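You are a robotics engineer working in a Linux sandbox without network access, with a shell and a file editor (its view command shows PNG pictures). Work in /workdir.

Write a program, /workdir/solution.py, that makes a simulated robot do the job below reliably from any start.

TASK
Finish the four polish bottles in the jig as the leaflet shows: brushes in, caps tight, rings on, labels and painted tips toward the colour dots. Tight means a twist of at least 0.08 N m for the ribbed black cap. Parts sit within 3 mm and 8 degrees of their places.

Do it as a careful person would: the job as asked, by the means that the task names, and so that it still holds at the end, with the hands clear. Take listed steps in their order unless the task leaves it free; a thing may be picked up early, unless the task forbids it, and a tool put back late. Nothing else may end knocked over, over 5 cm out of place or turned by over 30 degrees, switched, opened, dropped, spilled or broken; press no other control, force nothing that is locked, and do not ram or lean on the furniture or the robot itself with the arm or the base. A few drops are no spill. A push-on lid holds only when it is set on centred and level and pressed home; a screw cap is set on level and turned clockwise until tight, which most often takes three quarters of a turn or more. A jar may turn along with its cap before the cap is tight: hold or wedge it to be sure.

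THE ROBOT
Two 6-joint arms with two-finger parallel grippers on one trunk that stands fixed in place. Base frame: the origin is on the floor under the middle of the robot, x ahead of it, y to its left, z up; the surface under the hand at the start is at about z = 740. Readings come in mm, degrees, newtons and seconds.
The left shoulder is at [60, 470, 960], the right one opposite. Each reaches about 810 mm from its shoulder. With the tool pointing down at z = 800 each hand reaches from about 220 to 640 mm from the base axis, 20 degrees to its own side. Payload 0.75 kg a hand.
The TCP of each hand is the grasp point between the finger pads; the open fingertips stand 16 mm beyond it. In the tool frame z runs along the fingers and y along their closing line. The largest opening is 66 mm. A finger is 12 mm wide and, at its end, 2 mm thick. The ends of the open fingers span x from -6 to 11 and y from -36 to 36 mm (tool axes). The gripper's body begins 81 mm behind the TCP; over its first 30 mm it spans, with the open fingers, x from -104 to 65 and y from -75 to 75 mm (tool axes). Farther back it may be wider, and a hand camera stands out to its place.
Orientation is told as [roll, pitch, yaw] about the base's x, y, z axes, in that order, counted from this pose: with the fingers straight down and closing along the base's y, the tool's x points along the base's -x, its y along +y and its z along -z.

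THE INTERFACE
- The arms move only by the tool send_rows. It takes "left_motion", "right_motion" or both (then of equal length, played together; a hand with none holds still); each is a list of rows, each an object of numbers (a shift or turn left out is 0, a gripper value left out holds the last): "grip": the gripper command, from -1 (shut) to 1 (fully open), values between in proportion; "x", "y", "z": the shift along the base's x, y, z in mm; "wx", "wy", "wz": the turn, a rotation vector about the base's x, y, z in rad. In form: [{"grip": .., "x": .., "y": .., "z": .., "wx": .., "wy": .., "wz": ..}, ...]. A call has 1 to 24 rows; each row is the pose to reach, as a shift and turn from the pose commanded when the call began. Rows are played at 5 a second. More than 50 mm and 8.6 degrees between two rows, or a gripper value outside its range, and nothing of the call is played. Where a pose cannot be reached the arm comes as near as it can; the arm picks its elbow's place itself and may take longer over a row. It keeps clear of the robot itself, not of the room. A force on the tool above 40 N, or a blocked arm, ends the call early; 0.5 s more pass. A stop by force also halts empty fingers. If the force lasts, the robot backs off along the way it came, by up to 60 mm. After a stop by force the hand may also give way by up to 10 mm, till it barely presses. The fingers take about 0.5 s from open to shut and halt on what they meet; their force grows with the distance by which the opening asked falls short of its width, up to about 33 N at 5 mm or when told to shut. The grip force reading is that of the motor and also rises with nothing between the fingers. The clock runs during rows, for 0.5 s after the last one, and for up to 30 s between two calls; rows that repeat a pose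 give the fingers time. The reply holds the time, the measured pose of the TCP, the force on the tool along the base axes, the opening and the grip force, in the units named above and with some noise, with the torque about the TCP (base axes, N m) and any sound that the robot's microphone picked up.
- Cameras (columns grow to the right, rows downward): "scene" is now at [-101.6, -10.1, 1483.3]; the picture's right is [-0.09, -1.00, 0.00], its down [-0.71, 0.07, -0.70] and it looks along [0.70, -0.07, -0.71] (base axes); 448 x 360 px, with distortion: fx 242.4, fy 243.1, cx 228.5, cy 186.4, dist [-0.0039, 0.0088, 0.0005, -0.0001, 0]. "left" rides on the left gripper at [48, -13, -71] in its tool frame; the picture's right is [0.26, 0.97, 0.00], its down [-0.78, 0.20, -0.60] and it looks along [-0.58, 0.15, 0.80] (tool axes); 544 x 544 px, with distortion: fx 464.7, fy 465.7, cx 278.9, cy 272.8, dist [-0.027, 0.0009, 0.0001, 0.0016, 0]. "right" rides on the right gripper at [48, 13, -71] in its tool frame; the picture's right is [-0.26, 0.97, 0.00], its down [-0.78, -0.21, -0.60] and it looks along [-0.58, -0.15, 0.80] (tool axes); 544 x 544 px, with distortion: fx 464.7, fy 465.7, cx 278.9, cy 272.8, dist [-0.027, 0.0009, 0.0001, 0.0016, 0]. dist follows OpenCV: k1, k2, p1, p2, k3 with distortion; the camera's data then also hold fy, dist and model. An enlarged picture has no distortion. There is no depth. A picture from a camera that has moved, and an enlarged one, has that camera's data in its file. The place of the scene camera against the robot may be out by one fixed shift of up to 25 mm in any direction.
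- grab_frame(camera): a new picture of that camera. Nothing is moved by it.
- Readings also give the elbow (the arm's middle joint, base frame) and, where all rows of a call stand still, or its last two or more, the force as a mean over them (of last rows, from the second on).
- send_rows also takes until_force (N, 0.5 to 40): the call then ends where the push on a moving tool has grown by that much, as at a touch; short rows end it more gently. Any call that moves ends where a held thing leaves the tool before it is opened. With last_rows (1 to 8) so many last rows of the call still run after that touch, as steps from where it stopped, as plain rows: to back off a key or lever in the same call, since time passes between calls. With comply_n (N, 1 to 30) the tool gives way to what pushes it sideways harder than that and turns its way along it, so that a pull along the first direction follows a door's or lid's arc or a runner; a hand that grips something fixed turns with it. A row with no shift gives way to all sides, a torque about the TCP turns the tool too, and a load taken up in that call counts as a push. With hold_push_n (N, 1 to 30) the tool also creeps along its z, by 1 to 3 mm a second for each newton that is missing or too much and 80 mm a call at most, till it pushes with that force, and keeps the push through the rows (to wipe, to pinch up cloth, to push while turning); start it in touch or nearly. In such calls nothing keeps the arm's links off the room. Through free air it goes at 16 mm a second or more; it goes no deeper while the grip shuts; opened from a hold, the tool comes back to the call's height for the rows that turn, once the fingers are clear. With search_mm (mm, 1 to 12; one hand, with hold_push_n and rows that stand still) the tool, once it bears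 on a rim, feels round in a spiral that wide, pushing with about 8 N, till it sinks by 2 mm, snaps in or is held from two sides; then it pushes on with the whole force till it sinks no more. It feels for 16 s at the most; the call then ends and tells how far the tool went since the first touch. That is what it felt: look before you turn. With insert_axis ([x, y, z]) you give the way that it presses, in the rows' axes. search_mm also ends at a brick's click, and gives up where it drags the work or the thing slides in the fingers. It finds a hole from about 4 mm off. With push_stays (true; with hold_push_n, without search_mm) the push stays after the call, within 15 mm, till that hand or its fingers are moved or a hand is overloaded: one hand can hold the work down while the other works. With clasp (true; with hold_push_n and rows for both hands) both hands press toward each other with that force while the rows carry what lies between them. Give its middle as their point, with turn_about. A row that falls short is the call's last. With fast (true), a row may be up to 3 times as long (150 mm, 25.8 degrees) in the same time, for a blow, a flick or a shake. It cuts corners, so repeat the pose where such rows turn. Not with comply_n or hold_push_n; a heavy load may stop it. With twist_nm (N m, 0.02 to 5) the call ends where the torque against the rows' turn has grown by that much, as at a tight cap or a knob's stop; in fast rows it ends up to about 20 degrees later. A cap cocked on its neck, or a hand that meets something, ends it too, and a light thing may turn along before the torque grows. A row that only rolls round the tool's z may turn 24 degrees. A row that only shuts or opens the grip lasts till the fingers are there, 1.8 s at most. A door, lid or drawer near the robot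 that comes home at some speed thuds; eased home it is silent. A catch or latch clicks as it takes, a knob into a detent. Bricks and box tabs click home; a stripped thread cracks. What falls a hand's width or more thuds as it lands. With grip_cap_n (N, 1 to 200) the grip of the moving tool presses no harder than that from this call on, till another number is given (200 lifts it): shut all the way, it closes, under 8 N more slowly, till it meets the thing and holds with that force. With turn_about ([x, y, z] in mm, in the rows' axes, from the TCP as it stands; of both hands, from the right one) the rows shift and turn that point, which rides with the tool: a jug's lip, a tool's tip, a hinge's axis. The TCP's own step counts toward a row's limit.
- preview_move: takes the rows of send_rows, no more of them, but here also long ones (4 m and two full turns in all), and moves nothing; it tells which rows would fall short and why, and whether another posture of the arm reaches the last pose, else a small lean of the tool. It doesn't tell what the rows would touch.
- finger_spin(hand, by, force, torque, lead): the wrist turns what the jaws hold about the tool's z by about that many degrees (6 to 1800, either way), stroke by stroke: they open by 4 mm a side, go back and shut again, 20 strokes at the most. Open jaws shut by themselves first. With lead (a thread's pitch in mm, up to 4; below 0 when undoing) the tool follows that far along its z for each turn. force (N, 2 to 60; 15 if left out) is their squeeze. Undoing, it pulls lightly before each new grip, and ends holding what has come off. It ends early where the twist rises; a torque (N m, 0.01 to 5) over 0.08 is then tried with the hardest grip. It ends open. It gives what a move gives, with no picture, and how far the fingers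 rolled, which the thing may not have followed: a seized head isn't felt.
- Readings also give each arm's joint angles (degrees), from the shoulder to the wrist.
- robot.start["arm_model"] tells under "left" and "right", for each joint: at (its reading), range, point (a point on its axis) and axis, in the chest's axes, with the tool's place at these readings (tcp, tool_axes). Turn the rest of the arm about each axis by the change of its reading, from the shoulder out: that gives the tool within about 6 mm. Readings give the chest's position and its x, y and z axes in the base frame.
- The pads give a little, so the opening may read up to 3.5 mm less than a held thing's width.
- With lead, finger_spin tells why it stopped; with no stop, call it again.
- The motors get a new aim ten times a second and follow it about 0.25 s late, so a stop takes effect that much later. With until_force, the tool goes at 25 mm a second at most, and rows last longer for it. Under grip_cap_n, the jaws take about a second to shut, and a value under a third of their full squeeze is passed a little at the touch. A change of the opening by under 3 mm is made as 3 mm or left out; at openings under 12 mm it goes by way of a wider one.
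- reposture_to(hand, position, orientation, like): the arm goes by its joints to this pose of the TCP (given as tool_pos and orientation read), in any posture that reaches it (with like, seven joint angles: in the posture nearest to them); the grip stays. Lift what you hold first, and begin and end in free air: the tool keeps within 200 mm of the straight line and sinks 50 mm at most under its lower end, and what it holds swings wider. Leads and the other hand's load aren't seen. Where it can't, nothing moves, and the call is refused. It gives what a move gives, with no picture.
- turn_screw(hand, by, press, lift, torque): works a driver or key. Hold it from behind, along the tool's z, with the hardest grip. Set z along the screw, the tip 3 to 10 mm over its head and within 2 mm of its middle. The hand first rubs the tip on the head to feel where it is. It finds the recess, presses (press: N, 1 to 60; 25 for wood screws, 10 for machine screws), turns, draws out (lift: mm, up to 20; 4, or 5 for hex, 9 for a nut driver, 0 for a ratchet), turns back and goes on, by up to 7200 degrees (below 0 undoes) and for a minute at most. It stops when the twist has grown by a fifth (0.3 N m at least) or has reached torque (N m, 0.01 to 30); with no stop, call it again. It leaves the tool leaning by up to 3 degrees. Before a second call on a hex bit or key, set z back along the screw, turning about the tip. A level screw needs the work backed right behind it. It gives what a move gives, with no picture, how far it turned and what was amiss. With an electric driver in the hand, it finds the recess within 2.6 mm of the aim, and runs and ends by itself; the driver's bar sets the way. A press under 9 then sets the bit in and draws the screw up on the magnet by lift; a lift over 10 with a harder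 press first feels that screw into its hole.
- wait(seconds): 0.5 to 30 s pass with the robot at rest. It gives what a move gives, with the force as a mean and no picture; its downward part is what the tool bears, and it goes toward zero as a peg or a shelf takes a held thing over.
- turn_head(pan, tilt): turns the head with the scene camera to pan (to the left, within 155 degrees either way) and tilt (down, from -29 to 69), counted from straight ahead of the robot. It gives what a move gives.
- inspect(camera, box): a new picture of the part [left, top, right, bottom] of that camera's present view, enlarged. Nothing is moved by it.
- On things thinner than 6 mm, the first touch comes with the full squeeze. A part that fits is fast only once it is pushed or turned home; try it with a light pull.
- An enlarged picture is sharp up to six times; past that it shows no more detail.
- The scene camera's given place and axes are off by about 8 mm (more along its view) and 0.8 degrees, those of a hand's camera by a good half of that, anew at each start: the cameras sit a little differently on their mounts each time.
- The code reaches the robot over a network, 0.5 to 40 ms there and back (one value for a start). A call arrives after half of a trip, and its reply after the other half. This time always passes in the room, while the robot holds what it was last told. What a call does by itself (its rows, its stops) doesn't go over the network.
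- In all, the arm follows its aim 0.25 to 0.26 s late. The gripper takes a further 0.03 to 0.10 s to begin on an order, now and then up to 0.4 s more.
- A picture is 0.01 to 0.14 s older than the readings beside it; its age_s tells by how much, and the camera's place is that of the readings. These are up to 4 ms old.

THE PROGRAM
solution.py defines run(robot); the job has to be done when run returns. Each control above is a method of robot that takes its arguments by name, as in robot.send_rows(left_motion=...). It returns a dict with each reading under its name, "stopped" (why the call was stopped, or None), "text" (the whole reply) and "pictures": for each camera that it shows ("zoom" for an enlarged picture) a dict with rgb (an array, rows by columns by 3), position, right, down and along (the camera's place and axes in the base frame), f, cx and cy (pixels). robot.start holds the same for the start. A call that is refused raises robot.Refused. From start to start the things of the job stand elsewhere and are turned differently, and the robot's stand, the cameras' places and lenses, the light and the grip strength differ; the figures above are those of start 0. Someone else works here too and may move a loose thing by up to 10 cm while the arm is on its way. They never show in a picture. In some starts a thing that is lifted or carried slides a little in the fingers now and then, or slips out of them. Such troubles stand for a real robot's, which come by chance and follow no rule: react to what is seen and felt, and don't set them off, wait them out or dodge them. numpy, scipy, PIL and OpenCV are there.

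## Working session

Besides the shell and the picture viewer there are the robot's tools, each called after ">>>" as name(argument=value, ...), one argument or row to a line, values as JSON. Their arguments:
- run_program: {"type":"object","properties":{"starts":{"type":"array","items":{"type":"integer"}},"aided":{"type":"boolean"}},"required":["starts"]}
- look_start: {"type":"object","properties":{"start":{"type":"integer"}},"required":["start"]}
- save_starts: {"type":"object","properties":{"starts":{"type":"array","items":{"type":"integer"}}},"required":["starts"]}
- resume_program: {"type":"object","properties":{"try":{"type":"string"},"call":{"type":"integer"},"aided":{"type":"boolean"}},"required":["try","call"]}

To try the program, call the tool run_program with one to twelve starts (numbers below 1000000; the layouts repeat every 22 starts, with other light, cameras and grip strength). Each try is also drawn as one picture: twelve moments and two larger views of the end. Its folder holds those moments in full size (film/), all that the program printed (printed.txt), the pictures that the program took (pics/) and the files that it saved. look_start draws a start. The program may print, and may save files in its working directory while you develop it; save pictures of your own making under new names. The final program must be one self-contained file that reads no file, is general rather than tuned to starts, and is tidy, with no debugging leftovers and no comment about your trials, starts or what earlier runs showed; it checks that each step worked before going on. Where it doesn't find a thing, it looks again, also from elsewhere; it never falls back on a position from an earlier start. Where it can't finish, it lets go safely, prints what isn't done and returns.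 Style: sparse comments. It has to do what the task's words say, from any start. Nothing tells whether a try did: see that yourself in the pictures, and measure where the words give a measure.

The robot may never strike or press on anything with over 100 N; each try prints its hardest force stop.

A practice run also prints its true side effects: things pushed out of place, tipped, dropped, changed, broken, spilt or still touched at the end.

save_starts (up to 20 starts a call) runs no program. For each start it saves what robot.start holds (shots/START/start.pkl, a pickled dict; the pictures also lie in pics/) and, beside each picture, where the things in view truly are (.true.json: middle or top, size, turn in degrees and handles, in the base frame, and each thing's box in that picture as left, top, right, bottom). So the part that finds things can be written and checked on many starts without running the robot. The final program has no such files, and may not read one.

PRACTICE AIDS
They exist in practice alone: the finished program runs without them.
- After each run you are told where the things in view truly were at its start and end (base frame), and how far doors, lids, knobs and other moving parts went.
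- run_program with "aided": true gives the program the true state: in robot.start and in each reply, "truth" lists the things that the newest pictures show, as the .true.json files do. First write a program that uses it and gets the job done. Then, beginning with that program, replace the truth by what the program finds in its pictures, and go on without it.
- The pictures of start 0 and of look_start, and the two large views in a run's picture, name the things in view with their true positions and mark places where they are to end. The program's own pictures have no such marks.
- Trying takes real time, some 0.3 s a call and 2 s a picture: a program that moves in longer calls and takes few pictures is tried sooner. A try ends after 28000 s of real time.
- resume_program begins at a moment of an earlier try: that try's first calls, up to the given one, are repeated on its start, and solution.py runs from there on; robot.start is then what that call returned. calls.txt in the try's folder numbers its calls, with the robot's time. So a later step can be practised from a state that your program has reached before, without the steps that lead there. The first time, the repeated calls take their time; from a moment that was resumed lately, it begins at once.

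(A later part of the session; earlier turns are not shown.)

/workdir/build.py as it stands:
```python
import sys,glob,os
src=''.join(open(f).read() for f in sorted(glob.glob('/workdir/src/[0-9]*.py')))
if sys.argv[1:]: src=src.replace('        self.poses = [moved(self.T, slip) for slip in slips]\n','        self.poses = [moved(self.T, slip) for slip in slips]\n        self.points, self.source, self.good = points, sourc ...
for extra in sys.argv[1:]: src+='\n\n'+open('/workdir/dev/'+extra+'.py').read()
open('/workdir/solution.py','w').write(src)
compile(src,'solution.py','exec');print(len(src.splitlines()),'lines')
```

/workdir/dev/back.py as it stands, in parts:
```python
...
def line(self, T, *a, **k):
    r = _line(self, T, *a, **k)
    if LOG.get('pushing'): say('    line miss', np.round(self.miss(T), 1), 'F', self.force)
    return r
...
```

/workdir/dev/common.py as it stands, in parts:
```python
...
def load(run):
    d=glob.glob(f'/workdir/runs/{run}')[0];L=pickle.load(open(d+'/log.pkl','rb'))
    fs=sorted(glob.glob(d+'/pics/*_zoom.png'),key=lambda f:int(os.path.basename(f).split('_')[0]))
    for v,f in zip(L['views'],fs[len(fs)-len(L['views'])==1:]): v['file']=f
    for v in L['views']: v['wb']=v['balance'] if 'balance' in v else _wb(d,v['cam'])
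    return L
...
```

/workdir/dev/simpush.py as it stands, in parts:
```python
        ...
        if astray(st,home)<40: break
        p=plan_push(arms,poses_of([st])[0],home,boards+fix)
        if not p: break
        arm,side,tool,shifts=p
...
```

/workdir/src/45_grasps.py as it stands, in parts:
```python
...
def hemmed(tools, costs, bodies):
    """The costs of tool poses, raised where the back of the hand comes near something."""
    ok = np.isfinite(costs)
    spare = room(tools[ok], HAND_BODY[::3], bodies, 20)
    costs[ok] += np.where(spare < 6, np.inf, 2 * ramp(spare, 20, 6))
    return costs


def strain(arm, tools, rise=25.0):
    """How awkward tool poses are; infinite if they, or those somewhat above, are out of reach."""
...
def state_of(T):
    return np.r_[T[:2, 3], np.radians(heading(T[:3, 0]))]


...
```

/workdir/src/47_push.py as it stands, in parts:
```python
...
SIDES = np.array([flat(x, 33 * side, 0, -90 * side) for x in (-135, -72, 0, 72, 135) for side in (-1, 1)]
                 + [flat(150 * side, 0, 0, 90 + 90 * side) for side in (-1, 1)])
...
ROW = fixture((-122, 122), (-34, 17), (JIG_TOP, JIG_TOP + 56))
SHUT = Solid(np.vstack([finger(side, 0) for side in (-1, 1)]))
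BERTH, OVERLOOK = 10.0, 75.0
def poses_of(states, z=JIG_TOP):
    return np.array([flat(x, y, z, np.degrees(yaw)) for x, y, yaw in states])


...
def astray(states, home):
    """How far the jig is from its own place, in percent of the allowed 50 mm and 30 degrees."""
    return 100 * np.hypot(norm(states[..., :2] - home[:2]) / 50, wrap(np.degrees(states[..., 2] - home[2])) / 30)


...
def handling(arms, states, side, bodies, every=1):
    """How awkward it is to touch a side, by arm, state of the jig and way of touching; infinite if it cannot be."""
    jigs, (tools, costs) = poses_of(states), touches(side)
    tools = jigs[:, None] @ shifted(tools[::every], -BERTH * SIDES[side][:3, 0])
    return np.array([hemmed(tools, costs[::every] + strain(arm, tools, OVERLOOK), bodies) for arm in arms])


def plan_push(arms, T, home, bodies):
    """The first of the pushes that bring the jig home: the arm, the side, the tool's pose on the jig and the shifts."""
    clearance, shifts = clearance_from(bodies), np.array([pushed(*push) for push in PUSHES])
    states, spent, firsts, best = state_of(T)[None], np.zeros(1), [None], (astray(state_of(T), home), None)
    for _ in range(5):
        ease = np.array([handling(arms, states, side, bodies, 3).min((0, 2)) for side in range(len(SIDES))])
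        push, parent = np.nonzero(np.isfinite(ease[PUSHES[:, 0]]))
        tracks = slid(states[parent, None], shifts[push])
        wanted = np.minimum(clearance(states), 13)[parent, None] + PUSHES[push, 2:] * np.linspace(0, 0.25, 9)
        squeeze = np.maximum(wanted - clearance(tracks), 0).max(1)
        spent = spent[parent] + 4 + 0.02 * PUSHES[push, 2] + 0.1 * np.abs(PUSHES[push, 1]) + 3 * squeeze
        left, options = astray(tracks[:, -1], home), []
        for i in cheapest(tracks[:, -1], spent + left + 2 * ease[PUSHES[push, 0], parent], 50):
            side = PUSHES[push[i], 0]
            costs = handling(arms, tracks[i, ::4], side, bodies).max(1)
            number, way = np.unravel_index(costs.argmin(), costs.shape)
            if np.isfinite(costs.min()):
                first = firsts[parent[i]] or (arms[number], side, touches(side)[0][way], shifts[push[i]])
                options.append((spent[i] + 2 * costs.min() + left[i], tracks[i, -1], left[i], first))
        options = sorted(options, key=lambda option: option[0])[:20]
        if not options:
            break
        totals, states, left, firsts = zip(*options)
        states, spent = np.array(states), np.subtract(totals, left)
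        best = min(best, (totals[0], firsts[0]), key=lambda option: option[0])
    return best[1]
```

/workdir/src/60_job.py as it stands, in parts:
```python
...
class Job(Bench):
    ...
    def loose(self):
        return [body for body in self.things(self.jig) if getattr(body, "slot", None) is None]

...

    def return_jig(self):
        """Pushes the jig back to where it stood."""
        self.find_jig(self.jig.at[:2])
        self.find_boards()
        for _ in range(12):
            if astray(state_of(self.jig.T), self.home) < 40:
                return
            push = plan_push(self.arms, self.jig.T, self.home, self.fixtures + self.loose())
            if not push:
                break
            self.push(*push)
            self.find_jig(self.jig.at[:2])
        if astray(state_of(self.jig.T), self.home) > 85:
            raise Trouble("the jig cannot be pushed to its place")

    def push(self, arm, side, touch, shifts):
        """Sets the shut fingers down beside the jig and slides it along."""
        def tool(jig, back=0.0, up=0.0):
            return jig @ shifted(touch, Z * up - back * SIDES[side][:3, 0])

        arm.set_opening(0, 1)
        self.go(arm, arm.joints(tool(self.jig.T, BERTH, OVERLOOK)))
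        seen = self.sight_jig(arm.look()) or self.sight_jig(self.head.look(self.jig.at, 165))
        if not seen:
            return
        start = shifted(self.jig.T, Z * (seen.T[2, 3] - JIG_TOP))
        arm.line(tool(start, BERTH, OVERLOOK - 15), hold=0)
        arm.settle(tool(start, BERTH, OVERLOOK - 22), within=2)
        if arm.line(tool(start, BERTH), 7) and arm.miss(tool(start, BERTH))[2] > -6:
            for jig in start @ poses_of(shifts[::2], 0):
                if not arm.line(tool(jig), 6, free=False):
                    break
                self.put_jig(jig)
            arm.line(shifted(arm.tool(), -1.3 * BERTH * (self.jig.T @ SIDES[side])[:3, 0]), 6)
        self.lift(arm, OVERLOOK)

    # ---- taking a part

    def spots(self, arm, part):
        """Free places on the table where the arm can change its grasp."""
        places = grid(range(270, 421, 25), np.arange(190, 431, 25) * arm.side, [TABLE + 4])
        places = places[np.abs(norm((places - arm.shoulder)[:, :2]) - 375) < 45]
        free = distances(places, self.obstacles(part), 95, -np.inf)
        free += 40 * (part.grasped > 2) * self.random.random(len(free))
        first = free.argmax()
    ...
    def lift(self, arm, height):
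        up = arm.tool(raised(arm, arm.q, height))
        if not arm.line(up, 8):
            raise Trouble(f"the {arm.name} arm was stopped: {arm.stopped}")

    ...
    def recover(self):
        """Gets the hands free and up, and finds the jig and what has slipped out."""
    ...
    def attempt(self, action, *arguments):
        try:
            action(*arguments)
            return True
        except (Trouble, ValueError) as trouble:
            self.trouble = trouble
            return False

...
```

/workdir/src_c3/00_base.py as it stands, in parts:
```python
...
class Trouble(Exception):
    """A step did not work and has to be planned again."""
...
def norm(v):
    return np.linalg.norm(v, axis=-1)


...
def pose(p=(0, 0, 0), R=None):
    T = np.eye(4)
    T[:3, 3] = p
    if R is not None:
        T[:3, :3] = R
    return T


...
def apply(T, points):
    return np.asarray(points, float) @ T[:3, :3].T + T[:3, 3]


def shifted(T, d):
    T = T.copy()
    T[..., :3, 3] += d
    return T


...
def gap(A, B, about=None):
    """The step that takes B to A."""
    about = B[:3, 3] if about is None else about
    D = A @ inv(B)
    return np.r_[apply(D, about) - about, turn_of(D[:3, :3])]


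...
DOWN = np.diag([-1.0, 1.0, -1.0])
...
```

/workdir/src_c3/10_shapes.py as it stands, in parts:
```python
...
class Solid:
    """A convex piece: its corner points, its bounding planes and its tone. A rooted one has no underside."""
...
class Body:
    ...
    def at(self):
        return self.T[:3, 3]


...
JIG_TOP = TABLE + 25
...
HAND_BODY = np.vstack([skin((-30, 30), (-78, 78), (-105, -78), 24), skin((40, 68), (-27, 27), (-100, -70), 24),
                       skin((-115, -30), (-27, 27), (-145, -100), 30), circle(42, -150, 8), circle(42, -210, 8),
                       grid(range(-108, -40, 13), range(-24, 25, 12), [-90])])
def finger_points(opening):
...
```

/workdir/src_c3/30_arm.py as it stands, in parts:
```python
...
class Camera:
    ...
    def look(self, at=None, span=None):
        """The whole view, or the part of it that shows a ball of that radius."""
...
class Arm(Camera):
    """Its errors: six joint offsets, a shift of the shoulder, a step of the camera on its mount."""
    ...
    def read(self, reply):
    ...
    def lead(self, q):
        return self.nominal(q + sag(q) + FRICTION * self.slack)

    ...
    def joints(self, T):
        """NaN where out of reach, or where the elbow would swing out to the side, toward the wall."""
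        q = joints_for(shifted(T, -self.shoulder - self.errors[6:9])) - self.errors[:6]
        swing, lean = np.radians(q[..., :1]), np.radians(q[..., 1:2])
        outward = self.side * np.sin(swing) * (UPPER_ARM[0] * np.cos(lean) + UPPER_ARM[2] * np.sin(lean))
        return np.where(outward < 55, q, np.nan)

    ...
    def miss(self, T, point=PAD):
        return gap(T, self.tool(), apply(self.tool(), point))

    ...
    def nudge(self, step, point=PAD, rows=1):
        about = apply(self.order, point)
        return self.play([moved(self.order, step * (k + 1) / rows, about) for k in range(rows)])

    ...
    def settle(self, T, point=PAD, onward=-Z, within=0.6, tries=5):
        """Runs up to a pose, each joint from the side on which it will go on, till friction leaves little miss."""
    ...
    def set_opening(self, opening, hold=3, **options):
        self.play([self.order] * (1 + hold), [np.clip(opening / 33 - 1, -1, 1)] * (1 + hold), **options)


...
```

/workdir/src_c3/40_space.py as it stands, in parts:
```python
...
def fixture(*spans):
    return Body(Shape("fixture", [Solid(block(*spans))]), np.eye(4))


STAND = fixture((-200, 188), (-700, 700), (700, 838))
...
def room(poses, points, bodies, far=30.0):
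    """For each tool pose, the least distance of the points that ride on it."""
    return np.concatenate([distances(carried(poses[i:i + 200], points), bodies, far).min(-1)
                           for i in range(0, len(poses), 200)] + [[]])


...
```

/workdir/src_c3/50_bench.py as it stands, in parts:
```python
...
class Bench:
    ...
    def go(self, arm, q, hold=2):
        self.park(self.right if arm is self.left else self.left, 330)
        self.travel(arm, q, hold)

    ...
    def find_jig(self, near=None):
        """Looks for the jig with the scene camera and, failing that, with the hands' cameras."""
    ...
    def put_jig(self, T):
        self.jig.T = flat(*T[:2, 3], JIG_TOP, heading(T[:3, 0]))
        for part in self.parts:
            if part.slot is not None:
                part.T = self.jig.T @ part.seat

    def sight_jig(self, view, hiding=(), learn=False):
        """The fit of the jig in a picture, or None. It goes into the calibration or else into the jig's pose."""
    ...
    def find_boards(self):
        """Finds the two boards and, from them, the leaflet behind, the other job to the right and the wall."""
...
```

```bash
cd /workdir && python3 - <<'E'
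exec(open('/workdir/dev/common.py').read())
import pickle
L=pickle.load(open('runs/057_start18/log.pkl','rb'))
for n,k,r in L['moves']:
    if n in (212,213,214): print(n,r['left_tool_pos'],r['left_orientation'],r['left_joint angles'],[x for x in r if 'reach' in x])
    if n==213:
        R = Rotation.from_euler("xyz", r["left_orientation"], degrees=True).as_matrix() @ DOWN
        T=pose(r['left_tool_pos'],R); print(T.round(2)); P=apply(T,HAND_BODY); print(P[np.argsort(P[:,0])[:14]].round())
E
sed -n 160,187p src/10_shapes.py; grep -n "PUSH\|expect\|find_jig\|AFTER\|BEFORE" runs/057_start18/log.txt | head -20 | cut -c1-200
```

```text
212 [253.7, 77.6, 817.1] [11.5, -1.0, -80.9] [68.8, 27.1, 0.0, 101.5, -14.7, 49.0, -2.6] []
213 [255.9, 75.7, 777.4] [11.6, -1.2, -80.8] [68.6, 32.3, 0.0, 101.7, -16.2, 43.5, -0.7] ['left hand out of reach, approached as far as the arm can']
[[ -0.16   0.97   0.2  255.9 ]
 [  0.99   0.16   0.01  75.7 ]
 [ -0.02   0.2   -0.98 777.4 ]
 [  0.     0.     0.     1.  ]]
[[155.  92. 864.]
 [157.  92. 851.]
 [158.  72. 864.]
 [160.  92. 837.]
 [160.  72. 851.]
 [161.  52. 865.]
 [163.  72. 838.]
 [164.  52. 852.]
 [164.  32. 865.]
 [166.  52. 838.]
 [167.  32. 852.]
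 [170.  33. 839.]
 [173.  66. 975.]
 [176.  95. 868.]]
214 [255.1, 77.3, 852.0] [11.6, -1.2, -80.1] [68.6, 23.4, 0.0, 99.8, -13.8, 54.1, -3.5] []
RACK_HOLES = np.array([(x, 36, 29.4) for x in (-99, -33, 33, 99)])


def finger(side, opening):
    h = opening / 2
    corners = np.vstack([grid((-1.6, 8.4), (h, h + 1.8), (16,)), grid((-28.6, 28), (h + 7.5,), (-60,)),
                         grid((-25, 23.6), (h + 35.3,), (-60,))])
    return corners * (1, side, 1)


def fingers(opening):
    return Shape("fingers", [Solid(finger(side, opening), "black") for side in (-1, 1)])


HAND_BODY = np.vstack([skin((-30, 30), (-78, 78), (-105, -78), 24), skin((40, 68), (-27, 27), (-100, -70), 24),
                       skin((-115, -30), (-27, 27), (-145, -100), 30), circle(42, -150, 8), circle(42, -210, 8),
                       grid(range(-108, -40, 13), range(-24, 25, 12), [-90])])


def finger_points(opening):
    points = []
    for side in (-1, 1):
        tip, root = finger(side, opening).reshape(2, 2, 2, 3)
        root = root.swapaxes(0, 1)
        for z in (16, 11, 6, 0, -7, -15, -24, -35, -48, -60):
            back, front = tip + (root - tip) * (16 - z) / 76
            points += [back + (front - back) * k for k in np.linspace(0, 1, 4)]
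    return np.vstack(points)
1:[4 6s v2] find_jig (602.6,204.6,765.0) yaw 2 tilt 0.0 remote 442 [([593.0, 189.0, 752.0], 2.0, 0)]
7:[65 107s v27] find_jig (483.0,63.3,765.0) yaw 29 tilt 0.0 remote 207 [([477.0, 63.0, 752.0], 29.0, 0)]
9:[83 135s v30] find_jig (431.0,-23.8,765.0) yaw 43 tilt 0.0 remote 100 [([425.0, -24.0, 752.0], 44.0, 0)]
12:[104 167s v33] find_jig (302.8,-8.0,765.0) yaw 87 tilt 0.0 remote 11 [([297.0, -9.0, 752.0], 87.0, 0)]
15:[119 201s v40] BEFORE ([297.0, -9.0, 752.0], 87.0, 0) [(93.0, 22), (3.0, 0), (-87.0, 0), (-65.0, 0)] [135.0, -121.0, -21.0, 97.0]
16:[121 201s v42] find_jig (303.2,-8.6,765.0) yaw 87 tilt 0.0 remote 11 [([297.0, -9.0, 752.0], 87.0, 0)]
18:[126 201s v47] PUSH left 7 shift [  0.25 -58.88 -29.52] cost 5.4 tilt 12 from (303.2,-8.6,765.0) yaw 87 tilt 0.0 astray 767 home [599.6  189.62   2.28]
23:[133 222s v48]   expect (302.6,-7.5,765.0) yaw 87 tilt 0.0
24:[136 226s v50] find_jig (303.1,-8.6,765.0) yaw 87 tilt 0.0 remote 11 [([297.0, -9.0, 752.0], 87.0, 0)]
25:[136 226s v50] PUSH left 7 shift [  0.25 -58.88 -29.52] cost 5.4 tilt 12 from (303.1,-8.6,765.0) yaw 87 tilt 0.0 astray 767 home [599.6  189.62   2.28]
31:[143 245s v51]   expect (302.6,-7.6,765.0) yaw 87 tilt 0.0
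32:[146 249s v53] find_jig (303.1,-8.6,765.0) yaw 87 tilt 0.0 remote 11 [([297.0, -9.0, 752.0], 87.0, 0)]
33:[146 249s v53] PUSH left 7 shift [  0.25 -58.88 -29.52] cost 5.4 tilt 12 from (303.1,-8.6,765.0) yaw 87 tilt 0.0 astray 767 home [599.6  189.62   2.28]
38:[153 267s v54]   expect (302.7,-7.5,765.0) yaw 87 tilt 0.0
39:[156 271s v56] find_jig (303.1,-8.6,765.0) yaw 87 tilt 0.0 remote 11 [([297.0, -9.0, 752.0], 87.0, 0)]
40:[156 271s v56] PUSH left 7 shift [  0.25 -58.88 -29.52] cost 5.4 tilt 12 from (303.1,-8.6,765.0) yaw 87 tilt 0.0 astray 767 home [599.6  189.62   2.28]
45:[163 290s v57]   expect (302.6,-7.7,765.0) yaw 87 tilt 0.0
46:[166 294s v59] find_jig (303.1,-8.6,765.0) yaw 87 tilt 0.0 remote 11 [([297.0, -9.0, 752.0], 87.0, 0)]
47:[166 294s v59] PUSH left 7 shift [  0.25 -58.88 -29.52] cost 5.4 tilt 12 from (303.1,-8.6,765.0) yaw 87 tilt 0.0 astray 767 home [599.6  189.62   2.28]
53:[173 312s v60]   expect (302.6,-7.6,765.0) yaw 87 tilt 0.0
```

```bash
cd /workdir && sed -n '/BEFORE/,$p' runs/057_start3/log.txt | cut -c1-200 | head -120
```

```text
[90 174s v30] BEFORE ([331.0, -15.0, 752.0], -83.0, 0) [(-105.0, 0), (-90.0, 0), (-95.0, 0), (-176.0, 24)] [-46.0, 149.0, -136.0, -142.0]
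[92 174s v32] find_jig (323.3,-15.2,765.0) yaw -83 tilt 0.0 remote 10 [([331.0, -15.0, 752.0], -83.0, 0)]
[95 174s v35] find_boards (573.8,312.3,748.0) yaw -180 tilt 0.0 | (571.1,-244.4,748.0) yaw -0 tilt 0.0 racked 4
[95 174s v35] PUSH left 4 shift [-21.13  96.84  -5.38] cost 7.0 tilt 0 from (323.3,-15.2,765.0) yaw -83 tilt 0.0 astray 480 home [558.8   28.86 -90.11]
[98 186s v36]    hover sight left 0.91 n71 change [-0.5  0.5 -0.7  0.   0.1 -0.2] sd [0.2 0.1 0.3 0.2 0.2 0.1]
[99 187s v36]     line miss [-0.6 -0.3  0.5  0.1  0.4  0.2] F [1.2, -1.9, 2.0]
[102 193s v36]     line miss [-0.9 -0.5 -0.2 -0.3 -0.  -0. ] F [-0.7, -0.5, 2.9]
[103 194s v36]     line miss [ 1.6  2.3 -0.5  0.3  0.1  0.3] F [-5.8, 10.1, 1.9]
[104 196s v36]     line miss [24.9 11.2 -0.4  0.3 -1.   1.9] F [-11.2, 7.5, 2.9]
[105 199s v36]     line miss [38.2 18.2 -1.1  0.4 -1.6  3.5] F [-15.1, 8.4, 5.1]
[106 202s v36]     line miss [36.2 20.8 -2.1  0.6 -1.4  3.5] F [-13.3, 5.2, 5.7]
[107 205s v36]     line miss [37.3 23.8 -3.   0.9 -1.6  3.7] F [-14.0, 4.2, 5.7]
[108 207s v36]     line miss [ 0.4 -0.1  2.  -0.2  0.  -0.1] F [6.7, -11.7, -4.1]
[109 210s v36]     line miss [ 1.6 -0.3  0.2  0.3 -0.3  0.3] F [0.7, -0.6, -5.4]
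[109 210s v36]   expect (416.5,17.2,765.0) yaw -89 tilt 0.0
[112 214s v38] find_jig (380.1,-5.7,765.0) yaw -85 tilt 0.0 remote 26 [([387.0, -5.0, 752.0], -85.0, 0)]
[112 214s v38] PUSH left 4 shift [-15.75  67.58  -3.76] cost 0.5 tilt 24 from (380.1,-5.7,765.0) yaw -85 tilt 0.0 astray 364 home [558.8   28.86 -90.11]
[115 224s v39]    hover sight left 0.91 n151 change [-0.7  0.3 -0.  -0.1 -0.  -0.1] sd [0.1 0.  0.1 0.1 0.1 0.1]
[116 225s v39]     line miss [-0.7  0.2  0.6 -0.1  0.2 -0. ] F [1.1, -0.7, 2.8]
[117 227s v39] settle 1 [ 1.7  0.6 -0.1  0.  -0.5  0.1]
[118 229s v39]     line miss [-0.5 -1.3 -0.  -0.1 -0.1 -0.1] F [0.6, -0.5, 3.2]
[119 230s v39]     line miss [ 0.5  1.   0.4  0.   0.1 -0.2] F [-5.2, 10.9, 2.8]
[120 232s v39]     line miss [16.   8.   1.7 -0.1 -0.2  1.3] F [-1.3, -8.0, -3.0]
[121 234s v39]     line miss [27.6 16.5  1.5  0.4 -0.3  2.7] F [-8.0, -2.0, -4.0]
[122 236s v39]     line miss [32.1 20.2  1.8  0.3 -0.7  3.4] F [-13.0, 8.7, 4.2]
[123 239s v39]     line miss [31.  20.8  2.   0.1 -0.3  3.3] F [-10.7, 8.0, 2.5]
[124 241s v39]     line miss [ 0.   0.   2.6 -0.1  0.4 -0.1] F [4.8, -12.5, -4.8]
[125 244s v39]     line miss [ 0.6 -0.6 -0.1 -0.3 -0.2  0.5] F [-0.3, -0.4, -5.6]
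[125 244s v39]   expect (445.5,15.4,765.0) yaw -89 tilt 0.0
[128 248s v41] find_jig (416.1,-1.4,765.0) yaw -85 tilt 0.0 remote 50 [([423.0, -1.0, 752.0], -85.0, 0)]
[128 248s v41] PUSH left 4 shift [-15.75  67.58  -3.76] cost 0.0 tilt 36 from (416.1,-1.4,765.0) yaw -85 tilt 0.0 astray 292 home [558.8   28.86 -90.11]
[131 257s v42]    hover sight left 0.93 n71 change [-0.5 -0.6 -0.6  0.1 -0.   0.2] sd [0.2 0.1 0.3 0.2 0.2 0.1]
[132 259s v42]     line miss [-0.2  0.5 -0.3  0.   0.3 -0.2] F [1.3, -0.6, 3.2]
[135 264s v42]     line miss [-1.8  1.  -0.7 -0.1 -0.   0. ] F [-2.8, 7.6, 3.0]
[136 266s v42]     line miss [ 0.7  1.3 -1.1  0.2  0.4  0.4] F [-3.6, 8.9, 3.2]
[137 267s v42]     line miss [16.8  6.8  3.5 -0.4 -0.4  1.4] F [-4.0, -2.7, -3.4]
[138 269s v42]     line miss [28.3 16.2  4.7  0.1 -0.5  2.7] F [-7.2, 0.1, -3.8]
[139 272s v42]     line miss [32.  19.8  4.3  0.1 -0.9  3.3] F [-9.5, -1.2, -4.1]
[140 275s v42]     line miss [31.  21.5  3.4  0.2 -0.6  3.3] F [-13.8, 8.7, 4.2]
[141 276s v42]     line miss [ 1.5 -1.1  2.5 -0.1 -0.   0. ] F [5.0, -10.8, -5.9]
[142 279s v42]     line miss [ 0.4  0.3  0.9 -0.2  0.1  0.2] F [0.8, 0.3, -5.0]
[142 279s v42]   expect (481.5,20.0,765.0) yaw -89 tilt 0.0
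[145 283s v44] find_jig (453.1,2.6,765.0) yaw -84 tilt 0.0 remote 97 [([460.0, 3.0, 752.0], -84.0, 0)]
[145 283s v44] PUSH left 4 shift [-15.75  67.58  -3.76] cost 0.0 tilt 36 from (453.1,2.6,765.0) yaw -84 tilt 0.0 astray 219 home [558.8   28.86 -90.11]
[148 292s v45]    hover sight left 0.92 n70 change [-0.6 -0.2 -0.6  0.1 -0.   0.2] sd [0.2 0.1 0.3 0.2 0.2 0.1]
[149 294s v45]     line miss [-0.4 -0.1 -1.1  0.1  0.2 -0.1] F [1.4, -1.1, 3.7]
[151 298s v45]     line miss [-1.1 -0.4 -1.7 -0.2 -0.   0.2] F [-4.5, 10.0, 3.6]
[152 299s v45]     line miss [0.9 0.8 0.5 0.1 0.2 0.1] F [-6.0, 11.1, 3.5]
[153 300s v45]     line miss [16.1  8.   3.9 -0.3 -0.3  1.2] F [-3.1, -4.1, -4.2]
[154 302s v45]     line miss [27.3 18.7  3.   0.1 -0.5  2.8] F [-9.7, 1.8, -2.3]
[155 305s v45]     line miss [26.8 19.1  3.7  0.2 -0.6  2.9] F [-13.1, 8.0, 3.6]
[156 308s v45]     line miss [26.9 20.5  4.6  0.5 -0.7  2.8] F [-13.3, 6.5, 4.2]
[157 309s v45]     line miss [ 1.4 -0.4  3.5 -0.1  0.2  0. ] F [7.3, -12.2, -5.5]
[158 312s v45]     line miss [-0.5  1.7 -2.   0.1 -0.   0.1] F [2.3, -5.8, -5.0]
[158 312s v45]   expect (518.0,25.8,765.0) yaw -87 tilt 0.0
[161 316s v47] find_jig (491.8,8.2,765.0) yaw -85 tilt 0.0 remote 147 [([499.0, 9.0, 752.0], -85.0, 0)]
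[161 316s v47] PUSH left 4 shift [-10.64  43.33  -2.42] cost 0.0 tilt 36 from (491.8,8.2,765.0) yaw -85 tilt 0.0 astray 141 home [558.8   28.86 -90.11]
[164 326s v48]    hover sight left 0.87 n69 change [-0.6  0.2 -0.4  0.1  0.   0.2] sd [0.2 0.1 0.3 0.2 0.2 0.2]
[165 327s v48]     line miss [-0.6  0.2 -0.7 -0.1 -0.3 -0. ] F [0.6, -1.7, 3.5]
[167 331s v48]     line miss [-1.4 -1.2 -0.5 -0.2  0.1 -0.2] F [-4.1, 6.9, 4.1]
[168 332s v48]     line miss [ 1.9  0.2  0.8 -0.  -0.2  0.2] F [-6.7, 11.8, 4.3]
[169 334s v48]     line miss [10.5  6.7  1.9 -0.3 -0.4  1. ] F [-9.9, 11.1, 3.7]
[170 335s v48]     line miss [20.1 14.7  1.2 -0.2 -0.8  2.1] F [-7.0, 1.0, -2.2]
[171 337s v48]     line miss [27.7 20.3  4.5 -0.  -1.   3. ] F [-12.5, 9.4, 3.7]
[172 340s v48]     line miss [29.9 23.   4.3  0.2 -0.9  3.1] F [-13.8, 11.0, 4.4]
[173 341s v48]     line miss [ 1.9 -0.3  4.9 -0.3 -0.2  0.1] F [6.8, -13.4, -5.9]
[174 344s v48]     line miss [ 0.4  0.8 -2.  -0.3 -0.3  0.1] F [1.5, -3.3, -4.9]
[174 344s v48]   expect (533.3,23.4,765.0) yaw -87 tilt 0.0
[177 348s v50] find_jig (504.9,9.7,765.0) yaw -84 tilt 0.0 remote 165 [([512.0, 10.0, 752.0], -84.0, 0)]
[177 348s v50] PUSH right 4 shift [ 0. 45.  0.] cost 0.0 tilt 36 from (504.9,9.7,765.0) yaw -84 tilt 0.0 astray 116 home [558.8   28.86 -90.11]
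[180 358s v51]    hover sight right 0.92 n86 change [-0.7 -0.2  0.3 -0.  -0.1  0.1] sd [0.2 0.1 0.3 0.2 0.2 0.1]
[181 360s v51]     line miss [ 1.2 -0.7  0.2  0.1  0.1 -0.2] F [-0.4, 1.0, 3.5]
[184 365s v51]     line miss [ 0.9 -1.7 -1.6  0.  -0.1 -0.1] F [-5.4, -9.4, 3.1]
[185 367s v51]     line miss [-0.1  1.7  1.2 -0.1 -0.2  0.2] F [-8.9, -11.3, 3.3]
[186 368s v51]     line miss [11.6 -4.1  5.5  0.2 -0.9 -0.6] F [-12.5, -13.8, 3.2]
[187 369s v51]     line miss [ 21.  -11.4   5.9   0.3  -1.1  -1.6] F [-12.9, -12.1, 4.2]
[188 371s v51]     line miss [ 24.9 -15.6   5.1   0.3  -1.   -2.2] F [-13.7, -10.1, 4.2]
[189 373s v51]     line miss [ 27.2 -18.4   5.2   0.1  -1.1  -2.4] F [-15.8, -12.0, 4.0]
[190 375s v51]     line miss [-0.   2.3  4.6  0.4  0.  -0.1] F [8.6, 12.5, -6.7]
[191 378s v51]     line miss [ 0.5 -0.5 -0.6  0.  -0.4  0.4] F [1.3, 1.3, -5.0]
[191 378s v51]   expect (549.0,14.5,765.0) yaw -84 tilt 0.0
[194 382s v53] find_jig (525.0,11.8,765.0) yaw -88 tilt 0.0 remote 198 [([532.0, 12.0, 752.0], -87.0, 0)]
[194 382s v53] PUSH left 4 shift [-10.64  43.33  -2.42] cost 0.0 tilt 36 from (525.0,11.8,765.0) yaw -88 tilt 0.0 astray 76 home [558.8   28.86 -90.11]
[197 392s v54]    hover sight left 0.88 n70 change [-0.4  0.2 -0.2  0.1 -0.   0.2] sd [0.2 0.1 0.3 0.2 0.2 0.1]
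[198 393s v54]     line miss [-0.5  0.7 -0.5  0.1  0.2  0.1] F [0.0, -1.8, 3.4]
[199 395s v54] settle 1 [ 0.9 -0.9  1.4 -0.1 -0.4 -0.3]
[200 397s v54]     line miss [-1.4  0.3 -1.4  0.2  0.1 -0.1] F [-6.7, 10.5, 3.3]
[201 398s v54]     line miss [ 0.2  0.1  0.9 -0.   0.2  0.1] F [-8.4, 12.2, 3.3]
[202 400s v54]     line miss [10.9  8.5  2.7 -0.3 -0.3  1.1] F [-11.7, 12.2, 3.8]
[203 401s v54]     line miss [21.2 15.5  4.6 -0.1 -0.8  2. ] F [-14.2, 13.0, 4.1]
[204 403s v54]     line miss [25.9 21.7  4.7  0.2 -0.7  3. ] F [-11.7, 5.6, 2.4]
[205 406s v54]     line miss [28.5 23.6  5.3  0.  -0.9  2.8] F [-14.4, 10.5, 4.0]
[206 407s v54]     line miss [ 1.  -0.8  3.5 -0.6 -0.1 -0.1] F [8.1, -14.2, -5.6]
[207 410s v54]     line miss [0.2 0.8 0.2 0.  0.1 0.4] F [3.4, -4.6, -4.7]
[207 410s v54]   expect (567.4,25.0,765.0) yaw -90 tilt 0.0
[210 414s v56] find_jig (540.6,12.6,765.0) yaw -86 tilt 0.0 remote 219 [([548.0, 13.0, 752.0], -86.0, 0)]
[210 414s v56] PUSH left 4 shift [-6.13 24.02 -1.34] cost 0.0 tilt 36 from (540.6,12.6,765.0) yaw -86 tilt 0.0 astray 50 home [558.8   28.86 -90.11]
[213 424s v57]    hover sight left 0.87 n71 change [-0.   0.5 -0.2  0.1  0.   0.3] sd [0.2 0.1 0.3 0.2 0.2 0.2]
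[214 426s v57]     line miss [-0.4 -0.2  0.1  0.   0.4  0.1] F [0.7, -1.7, 2.7]
[216 430s v57]     line miss [-0.2 -0.3  0.6 -0.3 -0.3 -0.2] F [-7.1, 10.9, 4.1]
[217 431s v57]     line miss [ 0.1  0.9  0.2  0.2 -0.1  0.2] F [-9.9, 13.3, 3.3]
[218 432s v57]     line miss [ 5.6  6.8  1.1  0.5 -0.2  0.7] F [-8.2, 9.3, 2.8]
[219 434s v57]     line miss [11.4 10.3  2.  -0.  -0.1  1.4] F [-12.4, 12.9, 4.8]
[220 435s v57]     line miss [17.  14.3  3.2  0.2 -0.4  1.6] F [-12.6, 10.6, 3.5]
[221 437s v57]     line miss [22.6 19.8  4.4  0.3 -0.8  2.5] F [-14.0, 10.8, 3.1]
[222 438s v57]     line miss [ 0.6 -0.7  3.8 -0.   0.  -0. ] F [7.8, -11.8, -5.2]
[223 441s v57]     line miss [ 0.5 -0.4  0.4 -0.4 -0.3  0.1] F [1.4, 0.8, -4.6]
[223 441s v57]   expect (564.0,21.2,765.0) yaw -88 tilt 0.0
[226 446s v59] find_jig (540.8,12.6,765.0) yaw -86 tilt 0.0 remote 219 [([548.0, 13.0, 752.0], -86.0, 0)]
[226 446s v59] PUSH left 4 shift [-6.13 24.02 -1.34] cost 0.0 tilt 36 from (540.8,12.6,765.0) yaw -86 tilt 0.0 astray 50 home [558.8   28.86 -90.11]
[229 455s v60]    hover sight left 0.88 n71 change [-0.   0.7 -0.2  0.1  0.   0.2] sd [0.2 0.1 0.3 0.2 0.2 0.2]
[230 457s v60]     line miss [ 0.3 -0.1  0.2 -0.   0.2 -0.1] F [1.1, -2.3, 3.6]
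[232 461s v60]     line miss [-1.  -0.5 -0.8 -0.  -0.1 -0.2] F [-6.1, 9.4, 4.2]
[233 462s v60]     line miss [ 0.4 -1.   0.3 -0.1  0.1  0. ] F [-8.7, 13.6, 3.3]
[234 463s v60]     line miss [ 5.8  4.4  2.6 -0.3 -0.3  0.7] F [-11.1, 12.7, 3.5]
[235 464s v60]     line miss [11.2 10.4  1.7  0.1 -0.2  1.1] F [-1.4, -7.3, -4.1]
[236 466s v60]     line miss [17.3 13.8  3.7 -0.1 -0.4  1.9] F [-12.4, 9.3, 3.8]
[237 468s v60]     line miss [22.8 17.9  5.3  0.1 -0.8  2.2] F [-16.1, 13.9, 3.0]
[238 469s v60]     line miss [ 0.9 -0.4  4.3 -0.4  0.2  0.2] F [9.0, -14.6, -5.2]
[239 472s v60]     line miss [ 1.6  0.3  0.7 -0.3 -0.6  0.1] F [0.3, -0.7, -5.3]
```

```bash
cd /workdir && python3 - <<'E'
exec(open('/workdir/dev/common.py').read())
import pickle,re,collections
rows=[r for r in pickle.load(open('runs/059_start18/probe.pkl','rb')) if 'joint 6' not in r[3]]
T=np.array([r[1] for r in rows]); hit=np.array(['body' in r[3] for r in rows])
for x,z in ((188,838),(188,842),(188,846),(188,850),(188,860),(170,850),(170,870),(165,870),(175,845)):
    f=fixture((-200,x),(-700,700),(700,z))
    s=room(T,HAND_BODY,[f,STAND],60)
    print(x,z,'hits passed',np.sum(hit&(s>=6)),'of',hit.sum(),'free passed',np.sum(~hit&(s>=6)),'of',(~hit).sum())
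E
grep -n "hemmed" src/*.py
```

```text
188 838 hits passed 15 of 27 free passed 132 of 303
188 842 hits passed 0 of 27 free passed 81 of 303
188 846 hits passed 0 of 27 free passed 75 of 303
188 850 hits passed 0 of 27 free passed 72 of 303
188 860 hits passed 0 of 27 free passed 43 of 303
170 850 hits passed 0 of 27 free passed 110 of 303
170 870 hits passed 0 of 27 free passed 69 of 303
165 870 hits passed 0 of 27 free passed 73 of 303
175 845 hits passed 0 of 27 free passed 102 of 303
src/45_grasps.py:62:def hemmed(tools, costs, bodies):
src/45_grasps.py:139:    placing = hemmed(poses, weights * strain(arm, poses, heights), bodies)
src/47_push.py:58:    return np.array([hemmed(tools, costs[::every] + strain(arm, tools, OVERLOOK), bodies) for arm in arms])
```

```bash
cd /workdir && python3 - <<'E'
import re
def sub(f,a,b):
    s=open(f).read(); assert s.count(a)==1,(f,a,s.count(a)); open(f,'w').write(s.replace(a,b))
sub('src/45_grasps.py','''def hemmed(tools, costs, bodies):''','''def hemmed(tools, costs, bodies, every=3):''')
sub('src/45_grasps.py','''HAND_BODY[::3], bodies, 20)''','''HAND_BODY[::every], bodies, 20)''')
sub('src/47_push.py','''SHUT = Solid(''','''LEDGE = fixture((-200, 170), (-700, 700), (700, 850))
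SHUT = Solid(''')
sub('src/47_push.py','''    return np.array([hemmed(tools, costs[::every] + strain(arm, tools, OVERLOOK), bodies) for arm in arms])''',
'''    return np.array([hemmed(tools, costs[::every] + strain(arm, tools, OVERLOOK), bodies + [LEDGE], every)
                     for arm in arms])''')
sub('src/47_push.py','''def plan_push(arms, T, home, bodies):''','''def plan_push(arms, T, home, bodies, failed):''')
sub('src/47_push.py','''            costs = handling(arms, tracks[i, ::4], side, bodies).max(1)
''','''            costs = handling(arms, tracks[i, ::4], side, bodies).max(1)
            costs[[(arm, side) in failed and not firsts[parent[i]] for arm in arms]] = np.inf
''')
s=open('src/60_job.py').read()
a=s.index('    def return_jig(self):'); b=s.index('    # ---- taking a part')
s=s[:a]+'''    def return_jig(self):
        """Pushes the jig back to where it stood."""
        self.find_jig(self.jig.at[:2])
        self.find_boards()
        failed = []
        for _ in range(12):
            before = self.jig.T
            if astray(state_of(before), self.home) < 40:
                return
            push = plan_push(self.arms, before, self.home, self.fixtures + self.loose(), failed)
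            if not push:
                break
            self.attempt(self.push, *push)
            self.recover()
            failed = failed + [push[:2]] if norm(gap(self.jig.T, before)) < 5 else []
        if astray(state_of(self.jig.T), self.home) > 85:
            raise Trouble("the jig cannot be pushed to its place")

    def push(self, arm, side, touch, shifts):
        """Sets the shut fingers down beside the jig and slides it along."""
        def tool(jig, back=0.0, up=0.0):
            return jig @ shifted(touch, Z * up - back * SIDES[side][:3, 0])

        arm.set_opening(0, 1)
        self.go(arm, arm.joints(tool(self.jig.T, BERTH, OVERLOOK)))
        seen = self.sight_jig(arm.look()) or self.sight_jig(self.head.look(self.jig.at, 165))
        if not seen:
            raise Trouble("the jig has moved")
        start = shifted(self.jig.T, Z * (seen.T[2, 3] - JIG_TOP))
        arm.line(tool(start, BERTH, OVERLOOK - 15), hold=0)
        arm.settle(tool(start, BERTH, OVERLOOK - 22), within=2)
        if arm.line(tool(start, BERTH), 7, free=False) and arm.miss(tool(start, BERTH))[2] > -6:
            track = start @ poses_of(shifts, 0)
            for count, jig in enumerate([*track] + [track[-1]] * 4):
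                step = arm.miss(tool(jig))
                arrived = count >= len(track) and norm(step[:2]) < 4
                if arrived or norm(gap(arm.order, arm.lead(arm.q))[:3]) > 70:
                    break
                if not arm.nudge(np.r_[step[:2], step[2:] * 0.6], rows=int(norm(step[:3]) / 6) + 1):
                    break
                self.put_jig(jig)
            arm.line(shifted(arm.tool(), 3 * Z - BERTH * (self.jig.T @ SIDES[side])[:3, 0]), 6)
        self.lift(arm, OVERLOOK)

'''+s[b:]
open('src/60_job.py','w').write(s)
sub('dev/simpush.py','home,boards+fix)\n        if not p','home,boards+fix,[])\n        if not p')
E
cat >> dev/back.py <<'E'
_nudge2 = Arm.nudge
def nudge2(self, step, *a, **k):
    r = _nudge2(self, step, *a, **k)
    if LOG.get('pushing'): say('    nudge', np.round(step, 1), 'windup', np.round(gap(self.order, self.lead(self.q))[:3]), 'z %.1f' % apply(self.tool(), finger_points(0))[:, 2].min(), 'F', self.force)
    return r
Arm.nudge = nudge2
E
time python3 dev/simpush.py 3 18 16 8
```

```text
3 home [566.  30.] -90 near [359.  20.] -60 c 80: r4/100(21) l10/100(22) l2/100(22) => 10 mm -3 deg; least 44; 9s
18 home [593. 189.] 2 near [367. -37.] 63 c 97: r10/100(22) r10/100(22) r2/100(22) l10/100(22) l10/25(22) => 36 mm -1 deg; least 21; 15s
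16 home [547. -53.] -168 near [346. -25.] -114 c 106: l4/70(11) l2/70(21) l2/25(21) r11/100(22) l2/12(22) l4/45(22) => 3 mm 5 deg; least 38; 14s
8 home [553.  94.] -6 near [343.  14.] -66 c 93: r6/100(21) r4/100(21) l10/100(22) r4/25(20) => 15 mm -3 deg; least 46; 9s
real	0m52.581s
user	0m51.409s
sys	0m1.140s
```

```bash
cd /workdir && python3 - <<'E'
def sub(f,a,b):
    s=open(f).read(); assert s.count(a)==1,(f,a,s.count(a)); open(f,'w').write(s.replace(a,b))
sub('src/60_job.py','''            self.attempt(self.push, *push)
            self.recover()
''','''            self.attempt(self.push, *push)
            self.find_jig(self.jig.at[:2])
''')
E
python3 build.py log trace back empty
```

```text
2753 lines
```

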